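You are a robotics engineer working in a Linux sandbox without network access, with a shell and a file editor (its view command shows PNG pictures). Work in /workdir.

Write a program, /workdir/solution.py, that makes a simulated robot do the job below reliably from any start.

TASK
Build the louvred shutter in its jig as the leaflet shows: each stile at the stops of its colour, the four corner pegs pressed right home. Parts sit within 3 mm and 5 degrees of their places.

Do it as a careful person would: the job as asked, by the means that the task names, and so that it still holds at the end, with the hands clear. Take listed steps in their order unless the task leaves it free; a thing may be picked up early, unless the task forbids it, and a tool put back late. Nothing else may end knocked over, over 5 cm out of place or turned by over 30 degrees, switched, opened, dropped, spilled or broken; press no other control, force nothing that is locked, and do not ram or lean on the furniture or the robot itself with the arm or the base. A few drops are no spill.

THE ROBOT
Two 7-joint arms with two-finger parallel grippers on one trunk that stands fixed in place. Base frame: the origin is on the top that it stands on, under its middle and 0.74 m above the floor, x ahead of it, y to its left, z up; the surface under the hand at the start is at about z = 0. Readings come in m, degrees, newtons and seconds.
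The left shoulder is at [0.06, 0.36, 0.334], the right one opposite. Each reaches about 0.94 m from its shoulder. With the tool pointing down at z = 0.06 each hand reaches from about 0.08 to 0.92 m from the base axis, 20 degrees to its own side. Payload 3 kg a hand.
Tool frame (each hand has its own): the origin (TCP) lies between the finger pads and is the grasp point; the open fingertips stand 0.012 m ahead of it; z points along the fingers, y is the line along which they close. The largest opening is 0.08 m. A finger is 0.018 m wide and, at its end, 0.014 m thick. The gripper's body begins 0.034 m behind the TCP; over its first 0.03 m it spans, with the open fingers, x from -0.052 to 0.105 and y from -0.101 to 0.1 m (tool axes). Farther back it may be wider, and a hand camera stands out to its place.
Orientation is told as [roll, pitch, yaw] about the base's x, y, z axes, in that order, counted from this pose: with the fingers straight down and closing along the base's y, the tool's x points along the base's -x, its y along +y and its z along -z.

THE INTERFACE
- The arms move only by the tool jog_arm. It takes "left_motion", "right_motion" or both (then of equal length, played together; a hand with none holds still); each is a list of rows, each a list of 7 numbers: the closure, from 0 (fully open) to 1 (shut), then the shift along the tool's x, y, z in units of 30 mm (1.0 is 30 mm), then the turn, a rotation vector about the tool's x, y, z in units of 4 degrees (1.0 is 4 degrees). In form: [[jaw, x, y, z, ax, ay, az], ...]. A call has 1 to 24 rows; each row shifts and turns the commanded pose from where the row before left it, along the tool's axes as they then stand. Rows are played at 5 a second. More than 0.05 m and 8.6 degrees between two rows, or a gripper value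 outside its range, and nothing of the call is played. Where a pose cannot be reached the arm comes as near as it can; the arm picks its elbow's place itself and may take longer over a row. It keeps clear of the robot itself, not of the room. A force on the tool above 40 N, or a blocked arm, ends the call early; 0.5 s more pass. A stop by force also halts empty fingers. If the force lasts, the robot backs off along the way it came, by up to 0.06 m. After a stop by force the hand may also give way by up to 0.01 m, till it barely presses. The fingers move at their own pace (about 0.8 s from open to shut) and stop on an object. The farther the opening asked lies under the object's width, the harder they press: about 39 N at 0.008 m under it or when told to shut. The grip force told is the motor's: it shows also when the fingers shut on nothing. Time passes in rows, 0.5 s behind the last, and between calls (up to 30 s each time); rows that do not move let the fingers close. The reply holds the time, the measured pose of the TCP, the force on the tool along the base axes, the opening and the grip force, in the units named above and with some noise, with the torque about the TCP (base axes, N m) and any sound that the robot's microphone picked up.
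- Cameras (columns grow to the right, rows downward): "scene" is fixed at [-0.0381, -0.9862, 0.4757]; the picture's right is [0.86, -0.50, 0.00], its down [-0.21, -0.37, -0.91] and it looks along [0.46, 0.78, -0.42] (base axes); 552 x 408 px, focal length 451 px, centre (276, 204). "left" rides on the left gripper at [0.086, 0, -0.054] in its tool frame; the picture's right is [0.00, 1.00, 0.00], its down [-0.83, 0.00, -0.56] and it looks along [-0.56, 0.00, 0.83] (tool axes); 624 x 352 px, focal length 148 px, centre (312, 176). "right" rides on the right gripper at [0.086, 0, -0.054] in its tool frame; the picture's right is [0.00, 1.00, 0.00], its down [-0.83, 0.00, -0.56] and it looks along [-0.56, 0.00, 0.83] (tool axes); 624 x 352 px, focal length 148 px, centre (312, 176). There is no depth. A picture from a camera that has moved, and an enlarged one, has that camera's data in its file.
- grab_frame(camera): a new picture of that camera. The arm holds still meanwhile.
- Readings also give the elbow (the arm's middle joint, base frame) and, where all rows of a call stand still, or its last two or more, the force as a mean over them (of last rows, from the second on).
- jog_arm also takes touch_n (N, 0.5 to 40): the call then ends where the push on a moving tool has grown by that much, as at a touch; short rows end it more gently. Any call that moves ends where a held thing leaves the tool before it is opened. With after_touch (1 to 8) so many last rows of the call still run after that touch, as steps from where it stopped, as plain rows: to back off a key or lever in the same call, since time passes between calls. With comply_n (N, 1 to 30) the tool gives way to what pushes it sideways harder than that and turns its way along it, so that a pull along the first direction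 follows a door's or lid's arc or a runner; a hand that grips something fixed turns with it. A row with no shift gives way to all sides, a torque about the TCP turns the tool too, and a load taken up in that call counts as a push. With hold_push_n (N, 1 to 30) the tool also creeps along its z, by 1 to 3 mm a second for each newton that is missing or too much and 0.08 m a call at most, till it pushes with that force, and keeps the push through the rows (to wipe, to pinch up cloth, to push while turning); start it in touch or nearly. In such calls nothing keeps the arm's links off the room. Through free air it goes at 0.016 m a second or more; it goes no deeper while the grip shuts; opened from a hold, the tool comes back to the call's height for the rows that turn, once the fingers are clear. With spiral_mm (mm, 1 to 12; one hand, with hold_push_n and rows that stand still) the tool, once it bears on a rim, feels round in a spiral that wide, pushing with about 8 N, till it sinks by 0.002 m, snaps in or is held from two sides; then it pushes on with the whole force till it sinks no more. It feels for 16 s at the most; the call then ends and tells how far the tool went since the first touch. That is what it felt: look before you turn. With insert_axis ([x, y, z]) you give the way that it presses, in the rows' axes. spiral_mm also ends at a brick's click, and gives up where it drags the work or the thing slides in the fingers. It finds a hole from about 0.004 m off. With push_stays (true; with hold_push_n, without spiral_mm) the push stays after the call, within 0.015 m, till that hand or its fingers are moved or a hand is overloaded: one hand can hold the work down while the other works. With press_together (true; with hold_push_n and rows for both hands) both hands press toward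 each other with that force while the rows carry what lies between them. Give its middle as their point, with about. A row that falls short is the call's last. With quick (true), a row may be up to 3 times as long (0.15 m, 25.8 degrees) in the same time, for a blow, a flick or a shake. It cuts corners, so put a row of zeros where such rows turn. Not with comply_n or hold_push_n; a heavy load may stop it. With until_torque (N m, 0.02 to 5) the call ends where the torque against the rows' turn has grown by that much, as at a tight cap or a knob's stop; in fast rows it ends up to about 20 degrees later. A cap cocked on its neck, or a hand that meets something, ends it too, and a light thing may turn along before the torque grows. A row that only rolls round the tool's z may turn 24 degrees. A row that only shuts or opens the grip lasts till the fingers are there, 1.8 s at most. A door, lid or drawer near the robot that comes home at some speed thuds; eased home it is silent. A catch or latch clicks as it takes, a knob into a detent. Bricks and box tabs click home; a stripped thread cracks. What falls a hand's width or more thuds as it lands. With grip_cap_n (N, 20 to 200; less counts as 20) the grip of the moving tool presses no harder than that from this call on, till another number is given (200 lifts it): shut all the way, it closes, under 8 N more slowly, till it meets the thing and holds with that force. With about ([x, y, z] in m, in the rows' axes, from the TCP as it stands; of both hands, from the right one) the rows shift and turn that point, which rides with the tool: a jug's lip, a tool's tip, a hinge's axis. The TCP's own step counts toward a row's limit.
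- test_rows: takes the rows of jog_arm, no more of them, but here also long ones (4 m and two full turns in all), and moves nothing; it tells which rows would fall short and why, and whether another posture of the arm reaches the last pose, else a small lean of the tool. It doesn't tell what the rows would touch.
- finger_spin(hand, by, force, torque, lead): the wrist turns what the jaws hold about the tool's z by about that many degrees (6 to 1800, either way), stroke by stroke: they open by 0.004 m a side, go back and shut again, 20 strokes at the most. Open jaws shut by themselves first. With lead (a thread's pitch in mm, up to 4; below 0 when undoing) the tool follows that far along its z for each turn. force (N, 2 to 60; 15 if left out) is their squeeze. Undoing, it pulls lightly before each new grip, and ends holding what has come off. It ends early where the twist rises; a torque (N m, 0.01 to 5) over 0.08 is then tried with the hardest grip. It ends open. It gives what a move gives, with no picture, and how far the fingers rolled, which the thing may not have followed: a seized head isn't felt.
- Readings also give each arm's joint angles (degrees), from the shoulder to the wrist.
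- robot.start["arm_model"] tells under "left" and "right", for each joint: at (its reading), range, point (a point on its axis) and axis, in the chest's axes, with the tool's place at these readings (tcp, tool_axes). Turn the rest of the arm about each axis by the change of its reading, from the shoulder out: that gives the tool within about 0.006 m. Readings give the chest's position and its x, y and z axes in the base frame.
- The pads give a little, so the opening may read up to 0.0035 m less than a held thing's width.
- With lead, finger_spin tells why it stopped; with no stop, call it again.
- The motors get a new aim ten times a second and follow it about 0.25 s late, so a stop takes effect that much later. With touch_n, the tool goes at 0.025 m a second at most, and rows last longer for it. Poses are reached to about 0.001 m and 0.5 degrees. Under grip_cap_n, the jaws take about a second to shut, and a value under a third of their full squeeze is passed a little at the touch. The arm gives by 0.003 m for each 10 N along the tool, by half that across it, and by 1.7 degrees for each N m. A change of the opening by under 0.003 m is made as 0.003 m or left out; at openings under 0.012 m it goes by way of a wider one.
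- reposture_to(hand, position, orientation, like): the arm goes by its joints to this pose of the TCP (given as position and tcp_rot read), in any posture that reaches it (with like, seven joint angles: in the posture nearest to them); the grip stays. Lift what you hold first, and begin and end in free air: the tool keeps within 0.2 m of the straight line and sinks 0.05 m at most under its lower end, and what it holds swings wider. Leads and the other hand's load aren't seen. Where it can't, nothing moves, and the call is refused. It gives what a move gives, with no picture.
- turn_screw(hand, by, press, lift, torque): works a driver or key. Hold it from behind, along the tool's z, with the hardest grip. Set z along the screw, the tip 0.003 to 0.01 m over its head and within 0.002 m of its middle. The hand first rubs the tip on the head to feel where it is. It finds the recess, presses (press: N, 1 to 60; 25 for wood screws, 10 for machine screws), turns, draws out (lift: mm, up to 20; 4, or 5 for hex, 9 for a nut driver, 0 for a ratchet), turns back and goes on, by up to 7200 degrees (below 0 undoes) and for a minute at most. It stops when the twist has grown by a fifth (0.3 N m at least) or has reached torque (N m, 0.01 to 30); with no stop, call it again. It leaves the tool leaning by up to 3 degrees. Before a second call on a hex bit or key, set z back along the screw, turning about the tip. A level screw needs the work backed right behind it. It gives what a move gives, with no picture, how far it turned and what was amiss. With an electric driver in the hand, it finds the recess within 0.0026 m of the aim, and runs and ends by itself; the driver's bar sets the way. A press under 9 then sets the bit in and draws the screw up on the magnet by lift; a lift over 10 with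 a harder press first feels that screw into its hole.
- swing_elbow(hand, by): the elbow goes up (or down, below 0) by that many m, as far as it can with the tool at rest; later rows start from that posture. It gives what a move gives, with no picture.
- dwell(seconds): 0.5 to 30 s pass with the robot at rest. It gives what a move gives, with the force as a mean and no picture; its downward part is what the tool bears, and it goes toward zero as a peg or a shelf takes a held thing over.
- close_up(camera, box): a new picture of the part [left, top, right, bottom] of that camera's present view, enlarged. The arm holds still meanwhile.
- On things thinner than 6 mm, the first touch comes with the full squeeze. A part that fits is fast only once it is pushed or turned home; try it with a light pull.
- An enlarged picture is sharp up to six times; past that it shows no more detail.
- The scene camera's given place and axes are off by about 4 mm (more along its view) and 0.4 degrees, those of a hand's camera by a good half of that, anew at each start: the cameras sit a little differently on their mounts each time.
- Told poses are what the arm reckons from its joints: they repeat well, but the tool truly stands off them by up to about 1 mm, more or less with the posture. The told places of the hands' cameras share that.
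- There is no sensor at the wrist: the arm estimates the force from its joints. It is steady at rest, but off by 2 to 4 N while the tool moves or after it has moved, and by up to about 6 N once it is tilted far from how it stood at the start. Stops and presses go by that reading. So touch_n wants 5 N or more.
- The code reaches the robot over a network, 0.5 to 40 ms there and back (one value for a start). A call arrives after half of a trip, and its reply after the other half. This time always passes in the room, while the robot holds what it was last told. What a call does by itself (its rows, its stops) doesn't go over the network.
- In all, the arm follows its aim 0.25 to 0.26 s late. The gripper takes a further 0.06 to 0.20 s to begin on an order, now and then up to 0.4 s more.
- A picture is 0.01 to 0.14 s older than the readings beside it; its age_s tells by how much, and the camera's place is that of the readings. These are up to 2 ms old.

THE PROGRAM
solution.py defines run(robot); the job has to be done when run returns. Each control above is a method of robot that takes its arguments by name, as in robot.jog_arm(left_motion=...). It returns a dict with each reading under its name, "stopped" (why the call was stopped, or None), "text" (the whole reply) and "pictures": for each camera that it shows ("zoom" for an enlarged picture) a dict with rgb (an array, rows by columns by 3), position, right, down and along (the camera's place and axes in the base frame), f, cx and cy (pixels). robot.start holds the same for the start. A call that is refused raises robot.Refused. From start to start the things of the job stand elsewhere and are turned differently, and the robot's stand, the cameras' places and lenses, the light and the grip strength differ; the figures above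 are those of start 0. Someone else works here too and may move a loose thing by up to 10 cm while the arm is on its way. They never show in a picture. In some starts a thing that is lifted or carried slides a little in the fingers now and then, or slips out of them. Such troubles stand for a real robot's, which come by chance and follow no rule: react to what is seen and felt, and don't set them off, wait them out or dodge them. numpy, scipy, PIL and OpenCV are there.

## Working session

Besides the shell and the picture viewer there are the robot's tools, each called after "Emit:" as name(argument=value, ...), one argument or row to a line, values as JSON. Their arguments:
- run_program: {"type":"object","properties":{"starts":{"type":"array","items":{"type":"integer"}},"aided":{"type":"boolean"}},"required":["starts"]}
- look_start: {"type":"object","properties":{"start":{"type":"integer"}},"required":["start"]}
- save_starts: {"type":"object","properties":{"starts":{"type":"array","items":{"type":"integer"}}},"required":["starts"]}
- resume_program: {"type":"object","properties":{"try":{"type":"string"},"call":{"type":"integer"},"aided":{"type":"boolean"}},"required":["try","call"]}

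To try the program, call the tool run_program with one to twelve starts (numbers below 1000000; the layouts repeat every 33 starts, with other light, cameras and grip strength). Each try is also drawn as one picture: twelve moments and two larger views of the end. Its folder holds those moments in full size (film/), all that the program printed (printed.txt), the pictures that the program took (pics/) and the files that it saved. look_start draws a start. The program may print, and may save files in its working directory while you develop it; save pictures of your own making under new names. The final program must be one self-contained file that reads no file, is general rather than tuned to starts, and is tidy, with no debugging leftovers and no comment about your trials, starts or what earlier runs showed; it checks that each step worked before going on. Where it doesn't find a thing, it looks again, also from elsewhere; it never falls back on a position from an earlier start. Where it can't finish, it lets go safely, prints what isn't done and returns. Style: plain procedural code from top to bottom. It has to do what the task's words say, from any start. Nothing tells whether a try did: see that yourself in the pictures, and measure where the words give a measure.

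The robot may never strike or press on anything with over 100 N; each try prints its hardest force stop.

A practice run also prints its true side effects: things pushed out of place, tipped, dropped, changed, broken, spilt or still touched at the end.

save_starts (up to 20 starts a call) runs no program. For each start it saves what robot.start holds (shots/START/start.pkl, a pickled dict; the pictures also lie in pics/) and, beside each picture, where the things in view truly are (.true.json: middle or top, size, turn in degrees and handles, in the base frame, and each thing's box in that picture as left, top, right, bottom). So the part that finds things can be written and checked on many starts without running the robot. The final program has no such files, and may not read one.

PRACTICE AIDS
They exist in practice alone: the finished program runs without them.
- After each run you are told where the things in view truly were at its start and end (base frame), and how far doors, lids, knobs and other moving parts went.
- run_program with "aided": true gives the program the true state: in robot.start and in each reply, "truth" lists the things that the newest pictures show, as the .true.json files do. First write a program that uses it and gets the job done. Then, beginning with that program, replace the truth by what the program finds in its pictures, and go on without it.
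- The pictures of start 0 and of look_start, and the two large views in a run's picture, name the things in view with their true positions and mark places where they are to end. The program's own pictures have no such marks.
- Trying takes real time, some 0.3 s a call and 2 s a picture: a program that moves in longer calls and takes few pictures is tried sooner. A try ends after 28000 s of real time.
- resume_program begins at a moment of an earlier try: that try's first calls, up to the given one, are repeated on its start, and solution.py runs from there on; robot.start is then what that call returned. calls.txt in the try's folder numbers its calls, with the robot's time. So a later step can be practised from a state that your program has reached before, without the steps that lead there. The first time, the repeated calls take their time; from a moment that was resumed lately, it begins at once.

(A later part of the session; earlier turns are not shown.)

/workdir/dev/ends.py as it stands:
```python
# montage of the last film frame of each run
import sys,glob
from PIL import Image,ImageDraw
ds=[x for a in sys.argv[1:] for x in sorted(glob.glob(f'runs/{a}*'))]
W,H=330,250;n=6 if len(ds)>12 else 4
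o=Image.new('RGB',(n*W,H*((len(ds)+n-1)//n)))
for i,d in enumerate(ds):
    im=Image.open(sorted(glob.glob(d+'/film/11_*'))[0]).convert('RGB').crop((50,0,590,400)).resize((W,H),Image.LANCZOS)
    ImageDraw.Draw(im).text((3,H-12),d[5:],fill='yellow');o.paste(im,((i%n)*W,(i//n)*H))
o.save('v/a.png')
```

Emit:
run_program(
  starts=[150,152,153,154,155,156,157,158,159,160,161,162],
)

```text
start 150: the program ran to its end; ended at 980 s after 590 calls; force stops 1, the hardest at 46 N; side effects: none; picture: runs/054_start150/film.png
truly, at the start (base frame, m): front shutter stile middle [0.405, 0.335, 0.018], turned -1.0 degrees; cover strip middle [0.322, 0.428, 0.005], turned -5.0 degrees; shutter rail middle [0.427, -0.304, 0.023], turned 1.0 degrees; back shutter stile middle [0.345, 0.261, 0.018], turned -4.0 degrees; cover strip middle [0.402, 0.563, 0.005], turned 174.0 degrees; shutter rail middle [0.514, -0.305, 0.023], turned -1.0 degrees; louvre slat middle [0.29, -0.213, 0.023], turned -90.0 degrees; louvre slat middle [0.29, -0.247, 0.023], turned -90.0 degrees; louvre slat middle [0.29, -0.281, 0.023], turned -90.0 degrees; louvre slat middle [0.29, -0.315, 0.023], turned -90.0 degrees; louvre slat middle [0.29, -0.349, 0.023], turned -90.0 degrees; louvre slat middle [0.29, -0.383, 0.023], turned -90.0 degrees; louvre slat middle [0.29, -0.417, 0.023], turned -90.0 degrees; corner peg middle [0.267, -0.485, 0.034], turned -90.0 degrees; corner peg middle [0.309, -0.485, 0.034], turned -90.0 degrees; corner peg middle [0.351, -0.485, 0.034], turned -90.0 degrees
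truly, at the end (base frame, m): front shutter stile middle [0.238, 0.03, 0.03], turned -90.0 degrees; cover strip middle [0.432, 0.03, 0.052], turned -90.0 degrees; shutter rail middle [0.335, 0.18, 0.035], turned 90.0 degrees; back shutter stile middle [0.432, 0.03, 0.03], turned -90.0 degrees; cover strip middle [0.238, 0.03, 0.052], turned 90.0 degrees; shutter rail middle [0.335, -0.12, 0.035], turned -90.0 degrees; louvre slat middle [0.334, 0.132, 0.032], turned -90.0 degrees; louvre slat middle [0.336, 0.1, 0.032], turned -90.0 degrees; louvre slat middle [0.336, 0.068, 0.032], turned -90.0 degrees; louvre slat middle [0.335, 0.036, 0.032], turned -90.0 degrees; louvre slat middle [0.335, 0.004, 0.032], turned -90.0 degrees; louvre slat middle [0.334, -0.028, 0.032], turned -90.0 degrees; louvre slat middle [0.334, -0.06, 0.032], turned -90.0 degrees; corner peg middle [0.238, -0.12, 0.045], turned 6.0 degrees; corner peg middle [0.432, 0.18, 0.045], turned 0.0 degrees; corner peg middle [0.433, -0.12, 0.045], turned -27.0 degrees
The shutter is built.

start 152: the program ran to its end; ended at 1018 s after 611 calls; force stops 1, the hardest at 42 N; side effects: none; picture: runs/054_start152/film.png
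truly, at the start (base frame, m): front shutter stile middle [0.378, 0.337, 0.018], turned -1.0 degrees; cover strip middle [0.364, 0.416, 0.005], turned 0.0 degrees; shutter rail middle [0.431, -0.316, 0.023], turned 5.0 degrees; back shutter stile middle [0.37, 0.275, 0.018], turned 0.0 degrees; cover strip middle [0.315, 0.495, 0.005], turned 8.0 degrees; shutter rail middle [0.577, -0.353, 0.023], turned 40.0 degrees; louvre slat middle [0.29, -0.213, 0.023], turned -90.0 degrees; louvre slat middle [0.29, -0.247, 0.023], turned -90.0 degrees; louvre slat middle [0.29, -0.281, 0.023], turned -90.0 degrees; louvre slat middle [0.29, -0.315, 0.023], turned -90.0 degrees; louvre slat middle [0.29, -0.349, 0.023], turned -90.0 degrees; louvre slat middle [0.29, -0.383, 0.023], turned -90.0 degrees; louvre slat middle [0.29, -0.417, 0.023], turned -90.0 degrees; corner peg middle [0.267, -0.485, 0.034], turned -90.0 degrees; corner peg middle [0.309, -0.485, 0.034], turned -90.0 degrees; corner peg middle [0.351, -0.485, 0.034], turned -90.0 degrees
truly, at the end (base frame, m): front shutter stile middle [0.238, 0.03, 0.03], turned -90.0 degrees; cover strip middle [0.432, 0.03, 0.052], turned -90.0 degrees; shutter rail middle [0.335, 0.18, 0.035], turned 90.0 degrees; back shutter stile middle [0.432, 0.03, 0.03], turned -90.0 degrees; cover strip middle [0.239, 0.031, 0.052], turned -90.0 degrees; shutter rail middle [0.335, -0.12, 0.035], turned 90.0 degrees; louvre slat middle [0.335, 0.132, 0.032], turned -90.0 degrees; louvre slat middle [0.335, 0.1, 0.032], turned -90.0 degrees; louvre slat middle [0.334, 0.068, 0.032], turned -90.0 degrees; louvre slat middle [0.335, 0.036, 0.032], turned -90.0 degrees; louvre slat middle [0.334, 0.004, 0.032], turned -90.0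 degrees; louvre slat middle [0.334, -0.028, 0.032], turned -90.0 degrees; louvre slat middle [0.335, -0.06, 0.032], turned -90.0 degrees; corner peg middle [0.238, -0.12, 0.045], turned 1.0 degrees; corner peg middle [0.239, 0.181, 0.045], turned 0.0 degrees; corner peg middle [0.432, 0.18, 0.045], turned 1.0 degrees
The shutter is built.

start 153: the program ran to its end; ended at 1005 s after 600 calls; force stops 0; side effects: none; picture: runs/054_start153/film.png
truly, at the start (base frame, m): front shutter stile middle [0.39, 0.341, 0.018], turned 2.0 degrees; cover strip middle [0.408, 0.405, 0.005], turned -1.0 degrees; shutter rail middle [0.438, -0.285, 0.023], turned -5.0 degrees; back shutter stile middle [0.371, 0.25, 0.018], turned 2.0 degrees; cover strip middle [0.394, 0.524, 0.005], turned -14.0 degrees; shutter rail middle [0.627, -0.31, 0.023], turned 179.0 degrees; louvre slat middle [0.29, -0.213, 0.023], turned -90.0 degrees; louvre slat middle [0.29, -0.247, 0.023], turned -90.0 degrees; louvre slat middle [0.29, -0.281, 0.023], turned -90.0 degrees; louvre slat middle [0.29, -0.315, 0.023], turned -90.0 degrees; louvre slat middle [0.29, -0.349, 0.023], turned -90.0 degrees; louvre slat middle [0.29, -0.383, 0.023], turned -90.0 degrees; louvre slat middle [0.29, -0.417, 0.023], turned -90.0 degrees; corner peg middle [0.267, -0.485, 0.034], turned -90.0 degrees; corner peg middle [0.309, -0.485, 0.034], turned -90.0 degrees; corner peg middle [0.351, -0.485, 0.034], turned -90.0 degrees
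truly, at the end (base frame, m): front shutter stile middle [0.238, 0.03, 0.03], turned -90.0 degrees; cover strip middle [0.432, 0.03, 0.052], turned -90.0 degrees; shutter rail middle [0.335, 0.18, 0.035], turned 90.0 degrees; back shutter stile middle [0.432, 0.03, 0.03], turned -90.0 degrees; cover strip middle [0.239, 0.03, 0.052], turned -90.0 degrees; shutter rail middle [0.335, -0.12, 0.035], turned 90.0 degrees; louvre slat middle [0.335, 0.132, 0.032], turned -90.0 degrees; louvre slat middle [0.335, 0.1, 0.032], turned -90.0 degrees; louvre slat middle [0.334, 0.068, 0.032], turned -90.0 degrees; louvre slat middle [0.335, 0.036, 0.032], turned -90.0 degrees; louvre slat middle [0.335, 0.004, 0.032], turned -90.0 degrees; louvre slat middle [0.336, -0.028, 0.032], turned -90.0 degrees; louvre slat middle [0.335, -0.06, 0.032], turned -90.0 degrees; corner peg middle [0.238, -0.12, 0.045], turned -1.0 degrees; corner peg middle [0.432, 0.18, 0.045], turned 0.0 degrees; corner peg middle [0.432, -0.119, 0.045], turned -28.0 degrees
The shutter is built.

start 154: the program ran to its end; ended at 1003 s after 615 calls; force stops 0; side effects: none; picture: runs/054_start154/film.png
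truly, at the start (base frame, m): front shutter stile middle [0.308, 0.335, 0.018], turned 1.0 degrees; cover strip middle [0.421, 0.413, 0.005], turned -8.0 degrees; shutter rail middle [0.39, -0.58, 0.023], turned 75.0 degrees; back shutter stile middle [0.333, 0.265, 0.018], turned -2.0 degrees; cover strip middle [0.252, 0.571, 0.005], turned -22.0 degrees; shutter rail middle [0.565, -0.361, 0.023], turned -127.0 degrees; louvre slat middle [0.29, -0.213, 0.023], turned -90.0 degrees; louvre slat middle [0.29, -0.247, 0.023], turned -90.0 degrees; louvre slat middle [0.29, -0.281, 0.023], turned -90.0 degrees; louvre slat middle [0.29, -0.315, 0.023], turned -90.0 degrees; louvre slat middle [0.29, -0.349, 0.023], turned -90.0 degrees; louvre slat middle [0.29, -0.383, 0.023], turned -90.0 degrees; louvre slat middle [0.29, -0.417, 0.023], turned -90.0 degrees; corner peg middle [0.267, -0.485, 0.034], turned -90.0 degrees; corner peg middle [0.309, -0.485, 0.034], turned -90.0 degrees; corner peg middle [0.351, -0.485, 0.034], turned -90.0 degrees
truly, at the end (base frame, m): front shutter stile middle [0.238, 0.03, 0.03], turned -90.0 degrees; cover strip middle [0.432, 0.03, 0.052], turned -90.0 degrees; shutter rail middle [0.335, -0.12, 0.035], turned 90.0 degrees; back shutter stile middle [0.432, 0.03, 0.03], turned -90.0 degrees; cover strip middle [0.238, 0.03, 0.052], turned -90.0 degrees; shutter rail middle [0.335, 0.18, 0.035], turned 90.0 degrees; louvre slat middle [0.336, 0.132, 0.032], turned -90.0 degrees; louvre slat middle [0.334, 0.1, 0.032], turned -90.0 degrees; louvre slat middle [0.336, 0.068, 0.032], turned -90.0 degrees; louvre slat middle [0.336, 0.036, 0.032], turned -90.0 degrees; louvre slat middle [0.335, 0.004, 0.032], turned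 -90.0 degrees; louvre slat middle [0.335, -0.028, 0.032], turned -90.0 degrees; louvre slat middle [0.335, -0.06, 0.032], turned -90.0 degrees; corner peg middle [0.238, -0.12, 0.045], turned 0.0 degrees; corner peg middle [0.432, 0.18, 0.045], turned 8.0 degrees; corner peg middle [0.432, -0.12, 0.045], turned -32.0 degrees
The shutter is built.

start 155: the program ran to its end; ended at 1009 s after 623 calls; force stops 0; side effects: none; picture: runs/054_start155/film.png
truly, at the start (base frame, m): front shutter stile middle [0.37, 0.342, 0.018], turned -4.0 degrees; cover strip middle [0.365, 0.434, 0.005], turned 0.0 degrees; shutter rail middle [0.419, -0.282, 0.023], turned -1.0 degrees; back shutter stile middle [0.284, 0.255, 0.018], turned -179.0 degrees; cover strip middle [0.336, 0.533, 0.005], turned -170.0 degrees; shutter rail middle [0.365, -0.557, 0.023], turned -101.0 degrees; louvre slat middle [0.29, -0.213, 0.023], turned -90.0 degrees; louvre slat middle [0.29, -0.247, 0.023], turned -90.0 degrees; louvre slat middle [0.29, -0.281, 0.023], turned -90.0 degrees; louvre slat middle [0.29, -0.315, 0.023], turned -90.0 degrees; louvre slat middle [0.29, -0.349, 0.023], turned -90.0 degrees; louvre slat middle [0.29, -0.383, 0.023], turned -90.0 degrees; louvre slat middle [0.29, -0.417, 0.023], turned -90.0 degrees; corner peg middle [0.267, -0.485, 0.034], turned -90.0 degrees; corner peg middle [0.309, -0.485, 0.034], turned -90.0 degrees; corner peg middle [0.351, -0.485, 0.034], turned -90.0 degrees
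truly, at the end (base frame, m): front shutter stile middle [0.238, 0.03, 0.03], turned -90.0 degrees; cover strip middle [0.432, 0.03, 0.052], turned -90.0 degrees; shutter rail middle [0.335, 0.18, 0.035], turned 90.0 degrees; back shutter stile middle [0.432, 0.03, 0.03], turned -90.0 degrees; cover strip middle [0.239, 0.03, 0.052], turned 90.0 degrees; shutter rail middle [0.335, -0.12, 0.035], turned -90.0 degrees; louvre slat middle [0.335, 0.132, 0.032], turned -90.0 degrees; louvre slat middle [0.335, 0.1, 0.032], turned -90.0 degrees; louvre slat middle [0.335, 0.068, 0.032], turned -90.0 degrees; louvre slat middle [0.335, 0.036, 0.032], turned -90.0 degrees; louvre slat middle [0.335, 0.004, 0.032], turned -90.0 degrees; louvre slat middle [0.335, -0.028, 0.032], turned -90.0 degrees; louvre slat middle [0.335, -0.06, 0.032], turned -90.0 degrees; corner peg middle [0.239, -0.12, 0.045], turned -1.0 degrees; corner peg middle [0.432, 0.18, 0.045], turned 20.0 degrees; corner peg middle [0.432, -0.12, 0.045], turned -28.0 degrees
The shutter is built.

start 156: the program ran to its end; ended at 1254 s after 710 calls; force stops 1, the hardest at 40 N; side effects: none; picture: runs/054_start156/film.png
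truly, at the start (base frame, m): front shutter stile middle [0.337, 0.349, 0.018], turned 0.0 degrees; cover strip middle [0.384, 0.425, 0.005], turned 0.0 degrees; shutter rail middle [0.638, -0.354, 0.023], turned 161.0 degrees; back shutter stile middle [0.302, 0.258, 0.018], turned 7.0 degrees; cover strip middle [0.303, 0.512, 0.005], turned 0.0 degrees; shutter rail middle [0.511, -0.433, 0.023], turned -10.0 degrees; louvre slat middle [0.29, -0.213, 0.023], turned -90.0 degrees; louvre slat middle [0.29, -0.247, 0.023], turned -90.0 degrees; louvre slat middle [0.29, -0.281, 0.023], turned -90.0 degrees; louvre slat middle [0.29, -0.315, 0.023], turned -90.0 degrees; louvre slat middle [0.29, -0.349, 0.023], turned -90.0 degrees; louvre slat middle [0.29, -0.383, 0.023], turned -90.0 degrees; louvre slat middle [0.29, -0.417, 0.023], turned -90.0 degrees; corner peg middle [0.267, -0.485, 0.034], turned -90.0 degrees; corner peg middle [0.309, -0.485, 0.034], turned -90.0 degrees; corner peg middle [0.351, -0.485, 0.034], turned -90.0 degrees
truly, at the end (base frame, m): front shutter stile middle [0.238, 0.03, 0.03], turned -90.0 degrees; cover strip middle [0.432, 0.03, 0.052], turned -90.0 degrees; shutter rail middle [0.335, 0.18, 0.035], turned -90.0 degrees; back shutter stile middle [0.432, 0.03, 0.03], turned -90.0 degrees; cover strip middle [0.239, 0.03, 0.052], turned -90.0 degrees; shutter rail middle [0.335, -0.12, 0.035], turned -90.0 degrees; louvre slat middle [0.336, 0.132, 0.032], turned -90.0 degrees; louvre slat middle [0.335, 0.1, 0.032], turned -90.0 degrees; louvre slat middle [0.335, 0.068, 0.032], turned -90.0 degrees; louvre slat middle [0.335, 0.036, 0.032], turned -90.0 degrees; louvre slat middle [0.336, 0.004, 0.032], turned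 -90.0 degrees; louvre slat middle [0.335, -0.028, 0.032], turned -90.0 degrees; louvre slat middle [0.335, -0.06, 0.032], turned -90.0 degrees; corner peg middle [0.433, -0.12, 0.045], turned -29.0 degrees; corner peg middle [0.432, 0.18, 0.045], turned -2.0 degrees; corner peg middle [0.238, -0.119, 0.044], turned 21.0 degrees
The shutter is built.

start 157: the program ran to its end; ended at 1002 s after 590 calls; force stops 0; side effects: none; picture: runs/054_start157/film.png
truly, at the start (base frame, m): front shutter stile middle [0.38, 0.351, 0.018], turned 1.0 degrees; cover strip middle [0.295, 0.432, 0.005], turned -4.0 degrees; shutter rail middle [0.427, -0.293, 0.023], turned 6.0 degrees; back shutter stile middle [0.271, 0.269, 0.018], turned -5.0 degrees; cover strip middle [0.239, 0.522, 0.005], turned 172.0 degrees; shutter rail middle [0.642, -0.282, 0.023], turned 48.0 degrees; louvre slat middle [0.29, -0.213, 0.023], turned -90.0 degrees; louvre slat middle [0.29, -0.247, 0.023], turned -90.0 degrees; louvre slat middle [0.29, -0.281, 0.023], turned -90.0 degrees; louvre slat middle [0.29, -0.315, 0.023], turned -90.0 degrees; louvre slat middle [0.29, -0.349, 0.023], turned -90.0 degrees; louvre slat middle [0.29, -0.383, 0.023], turned -90.0 degrees; louvre slat middle [0.29, -0.417, 0.023], turned -90.0 degrees; corner peg middle [0.267, -0.485, 0.034], turned -90.0 degrees; corner peg middle [0.309, -0.485, 0.034], turned -90.0 degrees; corner peg middle [0.351, -0.485, 0.034], turned -90.0 degrees
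truly, at the end (base frame, m): front shutter stile middle [0.238, 0.03, 0.03], turned -90.0 degrees; cover strip middle [0.432, 0.03, 0.052], turned -90.0 degrees; shutter rail middle [0.335, 0.18, 0.035], turned 90.0 degrees; back shutter stile middle [0.432, 0.03, 0.03], turned -90.0 degrees; cover strip middle [0.238, 0.03, 0.052], turned 90.0 degrees; shutter rail middle [0.335, -0.12, 0.035], turned 90.0 degrees; louvre slat middle [0.334, 0.132, 0.032], turned -90.0 degrees; louvre slat middle [0.335, 0.1, 0.032], turned -90.0 degrees; louvre slat middle [0.335, 0.068, 0.032], turned -90.0 degrees; louvre slat middle [0.335, 0.036, 0.032], turned -90.0 degrees; louvre slat middle [0.335, 0.004, 0.032], turned -90.0 degrees; louvre slat middle [0.335, -0.028, 0.032], turned -90.0 degrees; louvre slat middle [0.334, -0.06, 0.032], turned -90.0 degrees; corner peg middle [0.238, -0.12, 0.045], turned 0.0 degrees; corner peg middle [0.432, 0.18, 0.045], turned -2.0 degrees; corner peg middle [0.432, -0.12, 0.045], turned -30.0 degrees
The shutter is built.

start 158: the program ran to its end; ended at 996 s after 598 calls; force stops 0; side effects: none; picture: runs/054_start158/film.png
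truly, at the start (base frame, m): front shutter stile middle [0.305, 0.346, 0.018], turned 5.0 degrees; cover strip middle [0.382, 0.424, 0.005], turned -1.0 degrees; shutter rail middle [0.425, -0.288, 0.023], turned 4.0 degrees; back shutter stile middle [0.34, 0.261, 0.018], turned 1.0 degrees; cover strip middle [0.295, 0.506, 0.005], turned -9.0 degrees; shutter rail middle [0.585, -0.398, 0.023], turned 118.0 degrees; louvre slat middle [0.29, -0.213, 0.023], turned -90.0 degrees; louvre slat middle [0.29, -0.247, 0.023], turned -90.0 degrees; louvre slat middle [0.29, -0.281, 0.023], turned -90.0 degrees; louvre slat middle [0.29, -0.315, 0.023], turned -90.0 degrees; louvre slat middle [0.29, -0.349, 0.023], turned -90.0 degrees; louvre slat middle [0.29, -0.383, 0.023], turned -90.0 degrees; louvre slat middle [0.29, -0.417, 0.023], turned -90.0 degrees; corner peg middle [0.267, -0.485, 0.034], turned -90.0 degrees; corner peg middle [0.309, -0.485, 0.034], turned -90.0 degrees; corner peg middle [0.351, -0.485, 0.034], turned -90.0 degrees
truly, at the end (base frame, m): front shutter stile middle [0.238, 0.03, 0.03], turned -90.0 degrees; cover strip middle [0.432, 0.03, 0.052], turned -90.0 degrees; shutter rail middle [0.335, 0.18, 0.035], turned 90.0 degrees; back shutter stile middle [0.432, 0.03, 0.03], turned -90.0 degrees; cover strip middle [0.239, 0.03, 0.052], turned -90.0 degrees; shutter rail middle [0.335, -0.12, 0.035], turned 90.0 degrees; louvre slat middle [0.334, 0.132, 0.032], turned -90.0 degrees; louvre slat middle [0.335, 0.1, 0.032], turned -90.0 degrees; louvre slat middle [0.336, 0.068, 0.032], turned -90.0 degrees; louvre slat middle [0.336, 0.036, 0.032], turned -90.0 degrees; louvre slat middle [0.336, 0.004, 0.032], turned -90.0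 degrees; louvre slat middle [0.335, -0.028, 0.032], turned -90.0 degrees; louvre slat middle [0.335, -0.06, 0.032], turned -90.0 degrees; corner peg middle [0.238, -0.12, 0.045], turned 0.0 degrees; corner peg middle [0.432, 0.18, 0.045], turned 0.0 degrees; corner peg middle [0.433, -0.12, 0.045], turned 2.0 degrees
The shutter is built.

start 159: the program ran to its end; ended at 1020 s after 622 calls; force stops 0; side effects: none; picture: runs/054_start159/film.png
truly, at the start (base frame, m): front shutter stile middle [0.461, 0.348, 0.018], turned 4.0 degrees; cover strip middle [0.403, 0.416, 0.005], turned 0.0 degrees; shutter rail middle [0.425, -0.285, 0.023], turned -6.0 degrees; back shutter stile middle [0.358, 0.253, 0.018], turned -1.0 degrees; cover strip middle [0.409, 0.551, 0.005], turned -156.0 degrees; shutter rail middle [0.537, -0.298, 0.023], turned -5.0 degrees; louvre slat middle [0.29, -0.213, 0.023], turned -90.0 degrees; louvre slat middle [0.29, -0.247, 0.023], turned -90.0 degrees; louvre slat middle [0.29, -0.281, 0.023], turned -90.0 degrees; louvre slat middle [0.29, -0.315, 0.023], turned -90.0 degrees; louvre slat middle [0.29, -0.349, 0.023], turned -90.0 degrees; louvre slat middle [0.29, -0.383, 0.023], turned -90.0 degrees; louvre slat middle [0.29, -0.417, 0.023], turned -90.0 degrees; corner peg middle [0.351, -0.485, 0.034], turned -90.0 degrees; corner peg middle [0.393, -0.485, 0.034], turned -90.0 degrees; shutter leaflet middle [0.662, 0.079, 0.133], turned -92.0 degrees
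truly, at the end (base frame, m): front shutter stile middle [0.238, 0.03, 0.03], turned -90.0 degrees; cover strip middle [0.432, 0.03, 0.052], turned -90.0 degrees; shutter rail middle [0.335, 0.18, 0.035], turned 90.0 degrees; back shutter stile middle [0.432, 0.03, 0.03], turned -90.0 degrees; cover strip middle [0.238, 0.03, 0.052], turned 90.0 degrees; shutter rail middle [0.335, -0.12, 0.035], turned -90.0 degrees; louvre slat middle [0.335, 0.132, 0.032], turned -90.0 degrees; louvre slat middle [0.335, 0.1, 0.032], turned -90.0 degrees; louvre slat middle [0.335, 0.068, 0.032], turned -90.0 degrees; louvre slat middle [0.334, 0.036, 0.032], turned -90.0 degrees; louvre slat middle [0.335, 0.004, 0.032], turned -90.0 degrees; louvre slat middle [0.335, -0.028, 0.032], turned -90.0 degrees; louvre slat middle [0.334, -0.06, 0.032], turned -90.0 degrees; corner peg middle [0.238, -0.12, 0.045], turned 0.0 degrees; corner peg middle [0.432, 0.18, 0.045], turned -1.0 degrees; corner peg middle [0.432, -0.119, 0.045], turned -28.0 degrees
The shutter is built.

start 160: the program ran to its end; ended at 1002 s after 611 calls; force stops 0; side effects: none; picture: runs/054_start160/film.png
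truly, at the start (base frame, m): front shutter stile middle [0.399, 0.34, 0.018], turned -2.0 degrees; cover strip middle [0.319, 0.409, 0.005], turned -3.0 degrees; shutter rail middle [0.443, -0.315, 0.023], turned 174.0 degrees; back shutter stile middle [0.327, 0.268, 0.018], turned 4.0 degrees; cover strip middle [0.372, 0.553, 0.005], turned 29.0 degrees; shutter rail middle [0.66, -0.317, 0.023], turned -22.0 degrees; louvre slat middle [0.29, -0.213, 0.023], turned -90.0 degrees; louvre slat middle [0.29, -0.247, 0.023], turned -90.0 degrees; louvre slat middle [0.29, -0.281, 0.023], turned -90.0 degrees; louvre slat middle [0.29, -0.315, 0.023], turned -90.0 degrees; louvre slat middle [0.29, -0.349, 0.023], turned -90.0 degrees; louvre slat middle [0.29, -0.383, 0.023], turned -90.0 degrees; louvre slat middle [0.29, -0.417, 0.023], turned -90.0 degrees; corner peg middle [0.267, -0.485, 0.034], turned -90.0 degrees; corner peg middle [0.309, -0.485, 0.034], turned -90.0 degrees; corner peg middle [0.351, -0.485, 0.034], turned -90.0 degrees
truly, at the end (base frame, m): front shutter stile middle [0.238, 0.03, 0.03], turned -90.0 degrees; cover strip middle [0.432, 0.03, 0.052], turned -90.0 degrees; shutter rail middle [0.335, 0.18, 0.035], turned -90.0 degrees; back shutter stile middle [0.432, 0.03, 0.03], turned -90.0 degrees; cover strip middle [0.239, 0.03, 0.052], turned -90.0 degrees; shutter rail middle [0.335, -0.12, 0.035], turned -90.0 degrees; louvre slat middle [0.334, 0.132, 0.032], turned -90.0 degrees; louvre slat middle [0.335, 0.1, 0.032], turned -90.0 degrees; louvre slat middle [0.335, 0.068, 0.032], turned -90.0 degrees; louvre slat middle [0.335, 0.036, 0.032], turned -90.0 degrees; louvre slat middle [0.335, 0.004, 0.032], turned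 -90.0 degrees; louvre slat middle [0.335, -0.028, 0.032], turned -90.0 degrees; louvre slat middle [0.335, -0.06, 0.032], turned -90.0 degrees; corner peg middle [0.238, -0.12, 0.045], turned 0.0 degrees; corner peg middle [0.238, 0.18, 0.045], turned 3.0 degrees; corner peg middle [0.433, 0.18, 0.045], turned -3.0 degrees
The shutter is built.

start 161: the program ran to its end; ended at 1118 s after 672 calls; force stops 1, the hardest at 40 N; side effects: none; picture: runs/054_start161/film.png
truly, at the start (base frame, m): front shutter stile middle [0.347, 0.328, 0.018], turned 0.0 degrees; cover strip middle [0.405, 0.574, 0.005], turned -177.0 degrees; shutter rail middle [0.439, -0.338, 0.023], turned -3.0 degrees; back shutter stile middle [0.298, 0.251, 0.018], turned -176.0 degrees; cover strip middle [0.292, 0.455, 0.005], turned -21.0 degrees; shutter rail middle [0.551, -0.352, 0.023], turned -173.0 degrees; louvre slat middle [0.29, -0.213, 0.023], turned -90.0 degrees; louvre slat middle [0.29, -0.247, 0.023], turned -90.0 degrees; louvre slat middle [0.29, -0.281, 0.023], turned -90.0 degrees; louvre slat middle [0.29, -0.315, 0.023], turned -90.0 degrees; louvre slat middle [0.29, -0.349, 0.023], turned -90.0 degrees; louvre slat middle [0.29, -0.383, 0.023], turned -90.0 degrees; louvre slat middle [0.29, -0.417, 0.023], turned -90.0 degrees; corner peg middle [0.267, -0.485, 0.034], turned -90.0 degrees; corner peg middle [0.309, -0.485, 0.034], turned -90.0 degrees; corner peg middle [0.351, -0.485, 0.034], turned -90.0 degrees
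truly, at the end (base frame, m): front shutter stile middle [0.238, 0.03, 0.03], turned -90.0 degrees; cover strip middle [0.239, 0.03, 0.052], turned 90.0 degrees; shutter rail middle [0.335, 0.18, 0.035], turned 90.0 degrees; back shutter stile middle [0.432, 0.03, 0.03], turned -90.0 degrees; cover strip middle [0.432, 0.03, 0.052], turned -90.0 degrees; shutter rail middle [0.335, -0.12, 0.035], turned 90.0 degrees; louvre slat middle [0.335, 0.132, 0.032], turned -90.0 degrees; louvre slat middle [0.336, 0.1, 0.032], turned -90.0 degrees; louvre slat middle [0.334, 0.068, 0.032], turned -90.0 degrees; louvre slat middle [0.335, 0.036, 0.032], turned -90.0 degrees; louvre slat middle [0.335, 0.004, 0.032], turned -90.0 degrees; louvre slat middle [0.335, -0.028, 0.032], turned -90.0 degrees; louvre slat middle [0.335, -0.06, 0.032], turned -90.0 degrees; corner peg middle [0.238, -0.12, 0.045], turned 26.0 degrees; corner peg middle [0.432, 0.18, 0.045], turned 0.0 degrees; corner peg middle [0.432, -0.12, 0.045], turned -30.0 degrees
The shutter is built.

start 162: the program ran to its end; ended at 1008 s after 600 calls; force stops 0; side effects: none; picture: runs/054_start162/film.png
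truly, at the start (base frame, m): front shutter stile middle [0.323, 0.347, 0.018], turned -1.0 degrees; cover strip middle [0.333, 0.413, 0.005], turned 3.0 degrees; shutter rail middle [0.44, -0.296, 0.023], turned 14.0 degrees; back shutter stile middle [0.363, 0.271, 0.018], turned 6.0 degrees; cover strip middle [0.319, 0.533, 0.005], turned 159.0 degrees; shutter rail middle [0.545, -0.344, 0.023], turned -169.0 degrees; louvre slat middle [0.29, -0.213, 0.023], turned -90.0 degrees; louvre slat middle [0.29, -0.247, 0.023], turned -90.0 degrees; louvre slat middle [0.29, -0.281, 0.023], turned -90.0 degrees; louvre slat middle [0.29, -0.315, 0.023], turned -90.0 degrees; louvre slat middle [0.29, -0.349, 0.023], turned -90.0 degrees; louvre slat middle [0.29, -0.383, 0.023], turned -90.0 degrees; louvre slat middle [0.29, -0.417, 0.023], turned -90.0 degrees; corner peg middle [0.267, -0.485, 0.034], turned -90.0 degrees; corner peg middle [0.309, -0.485, 0.034], turned -90.0 degrees; corner peg middle [0.351, -0.485, 0.034], turned -90.0 degrees
truly, at the end (base frame, m): front shutter stile middle [0.238, 0.03, 0.03], turned -90.0 degrees; cover strip middle [0.432, 0.03, 0.052], turned -90.0 degrees; shutter rail middle [0.335, 0.18, 0.035], turned 90.0 degrees; back shutter stile middle [0.432, 0.03, 0.03], turned -90.0 degrees; cover strip middle [0.238, 0.03, 0.052], turned 90.0 degrees; shutter rail middle [0.335, -0.12, 0.035], turned 90.0 degrees; louvre slat middle [0.334, 0.132, 0.032], turned -90.0 degrees; louvre slat middle [0.336, 0.1, 0.032], turned -90.0 degrees; louvre slat middle [0.334, 0.068, 0.032], turned -90.0 degrees; louvre slat middle [0.335, 0.036, 0.032], turned -90.0 degrees; louvre slat middle [0.334, 0.004, 0.032], turned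 -90.0 degrees; louvre slat middle [0.335, -0.028, 0.032], turned -90.0 degrees; louvre slat middle [0.335, -0.06, 0.032], turned -90.0 degrees; corner peg middle [0.238, -0.12, 0.045], turned 0.0 degrees; corner peg middle [0.432, 0.18, 0.045], turned -2.0 degrees; corner peg middle [0.432, -0.12, 0.045], turned -30.0 degrees
The shutter is built.
```

```bash
cd /workdir && python3 dev/ends.py 054; md5sum solution.py runs/054_start162/solution.py; awk 'length>120' solution.py | wc -l; grep -n -i "start [0-9]\|trial\|earlier run\|debug\|TODO" solution.py; sed -n '/^def install/,$p' solution.py
```

```text
b20241f20bdf48b83acc502353e357fc  solution.py
b20241f20bdf48b83acc502353e357fc  runs/054_start162/solution.py
0
def install(robot, number):
    """Bring a part to this seat, beginning anew after each mishap. Tells whether it sits there."""
    kind, seat = SEATS[number]
    BLOCKED.clear()
    for _ in range(16):
        loose = sorted((part for part in PARTS if part["kind"] == kind and part["seat"] is None),
                       key=lambda part: (not part["fallen"], apart(part["pose"], JIG["left"])[0]))
        choices = ((part, choose_grip(part, seat)) for part in loose)
        part, choice = next((pair for pair in choices if pair[1]), (None, None))
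        if part is None:
            if not any(set_free(robot, part, seat) for part in loose):
                if not (BLOCKED or comb(robot, kind)):
                    return False
                BLOCKED.clear()
            continue
        lost = missing(kind)
        hand = bring(robot, part, seat, choice)
        if hand and finish(robot, hand, part, seat):
            part["seat"] = number
            return True
        search(robot, part)
        if hand and missing(kind) > lost and not comb(robot, kind):
            return False
    return False


def run(robot):
    wake(robot)
    trouble, done = find_everything(robot), 0
    while not trouble and done < len(SEATS):
        if install(robot, done):
            done += 1
        else:
            trouble = f"a {SEATS[done][0]} couldn't be brought into its seat"
    for hand in SIDE:
        park(robot, hand)
    if trouble:
        print(f"Not done: {trouble}. Still to go in:", ", ".join(kind for kind, _ in SEATS[done:]))
    else:
        print("The shutter is built.")
```

View /workdir/v/a.png

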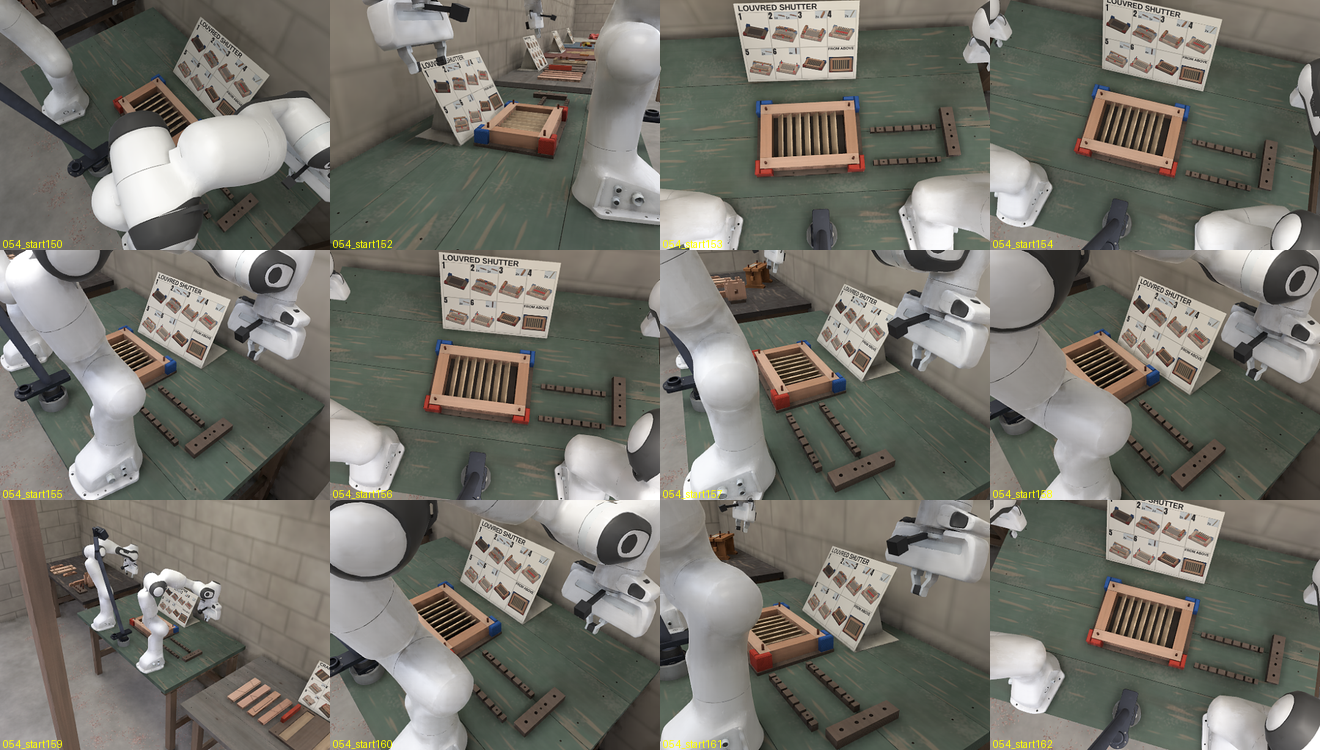

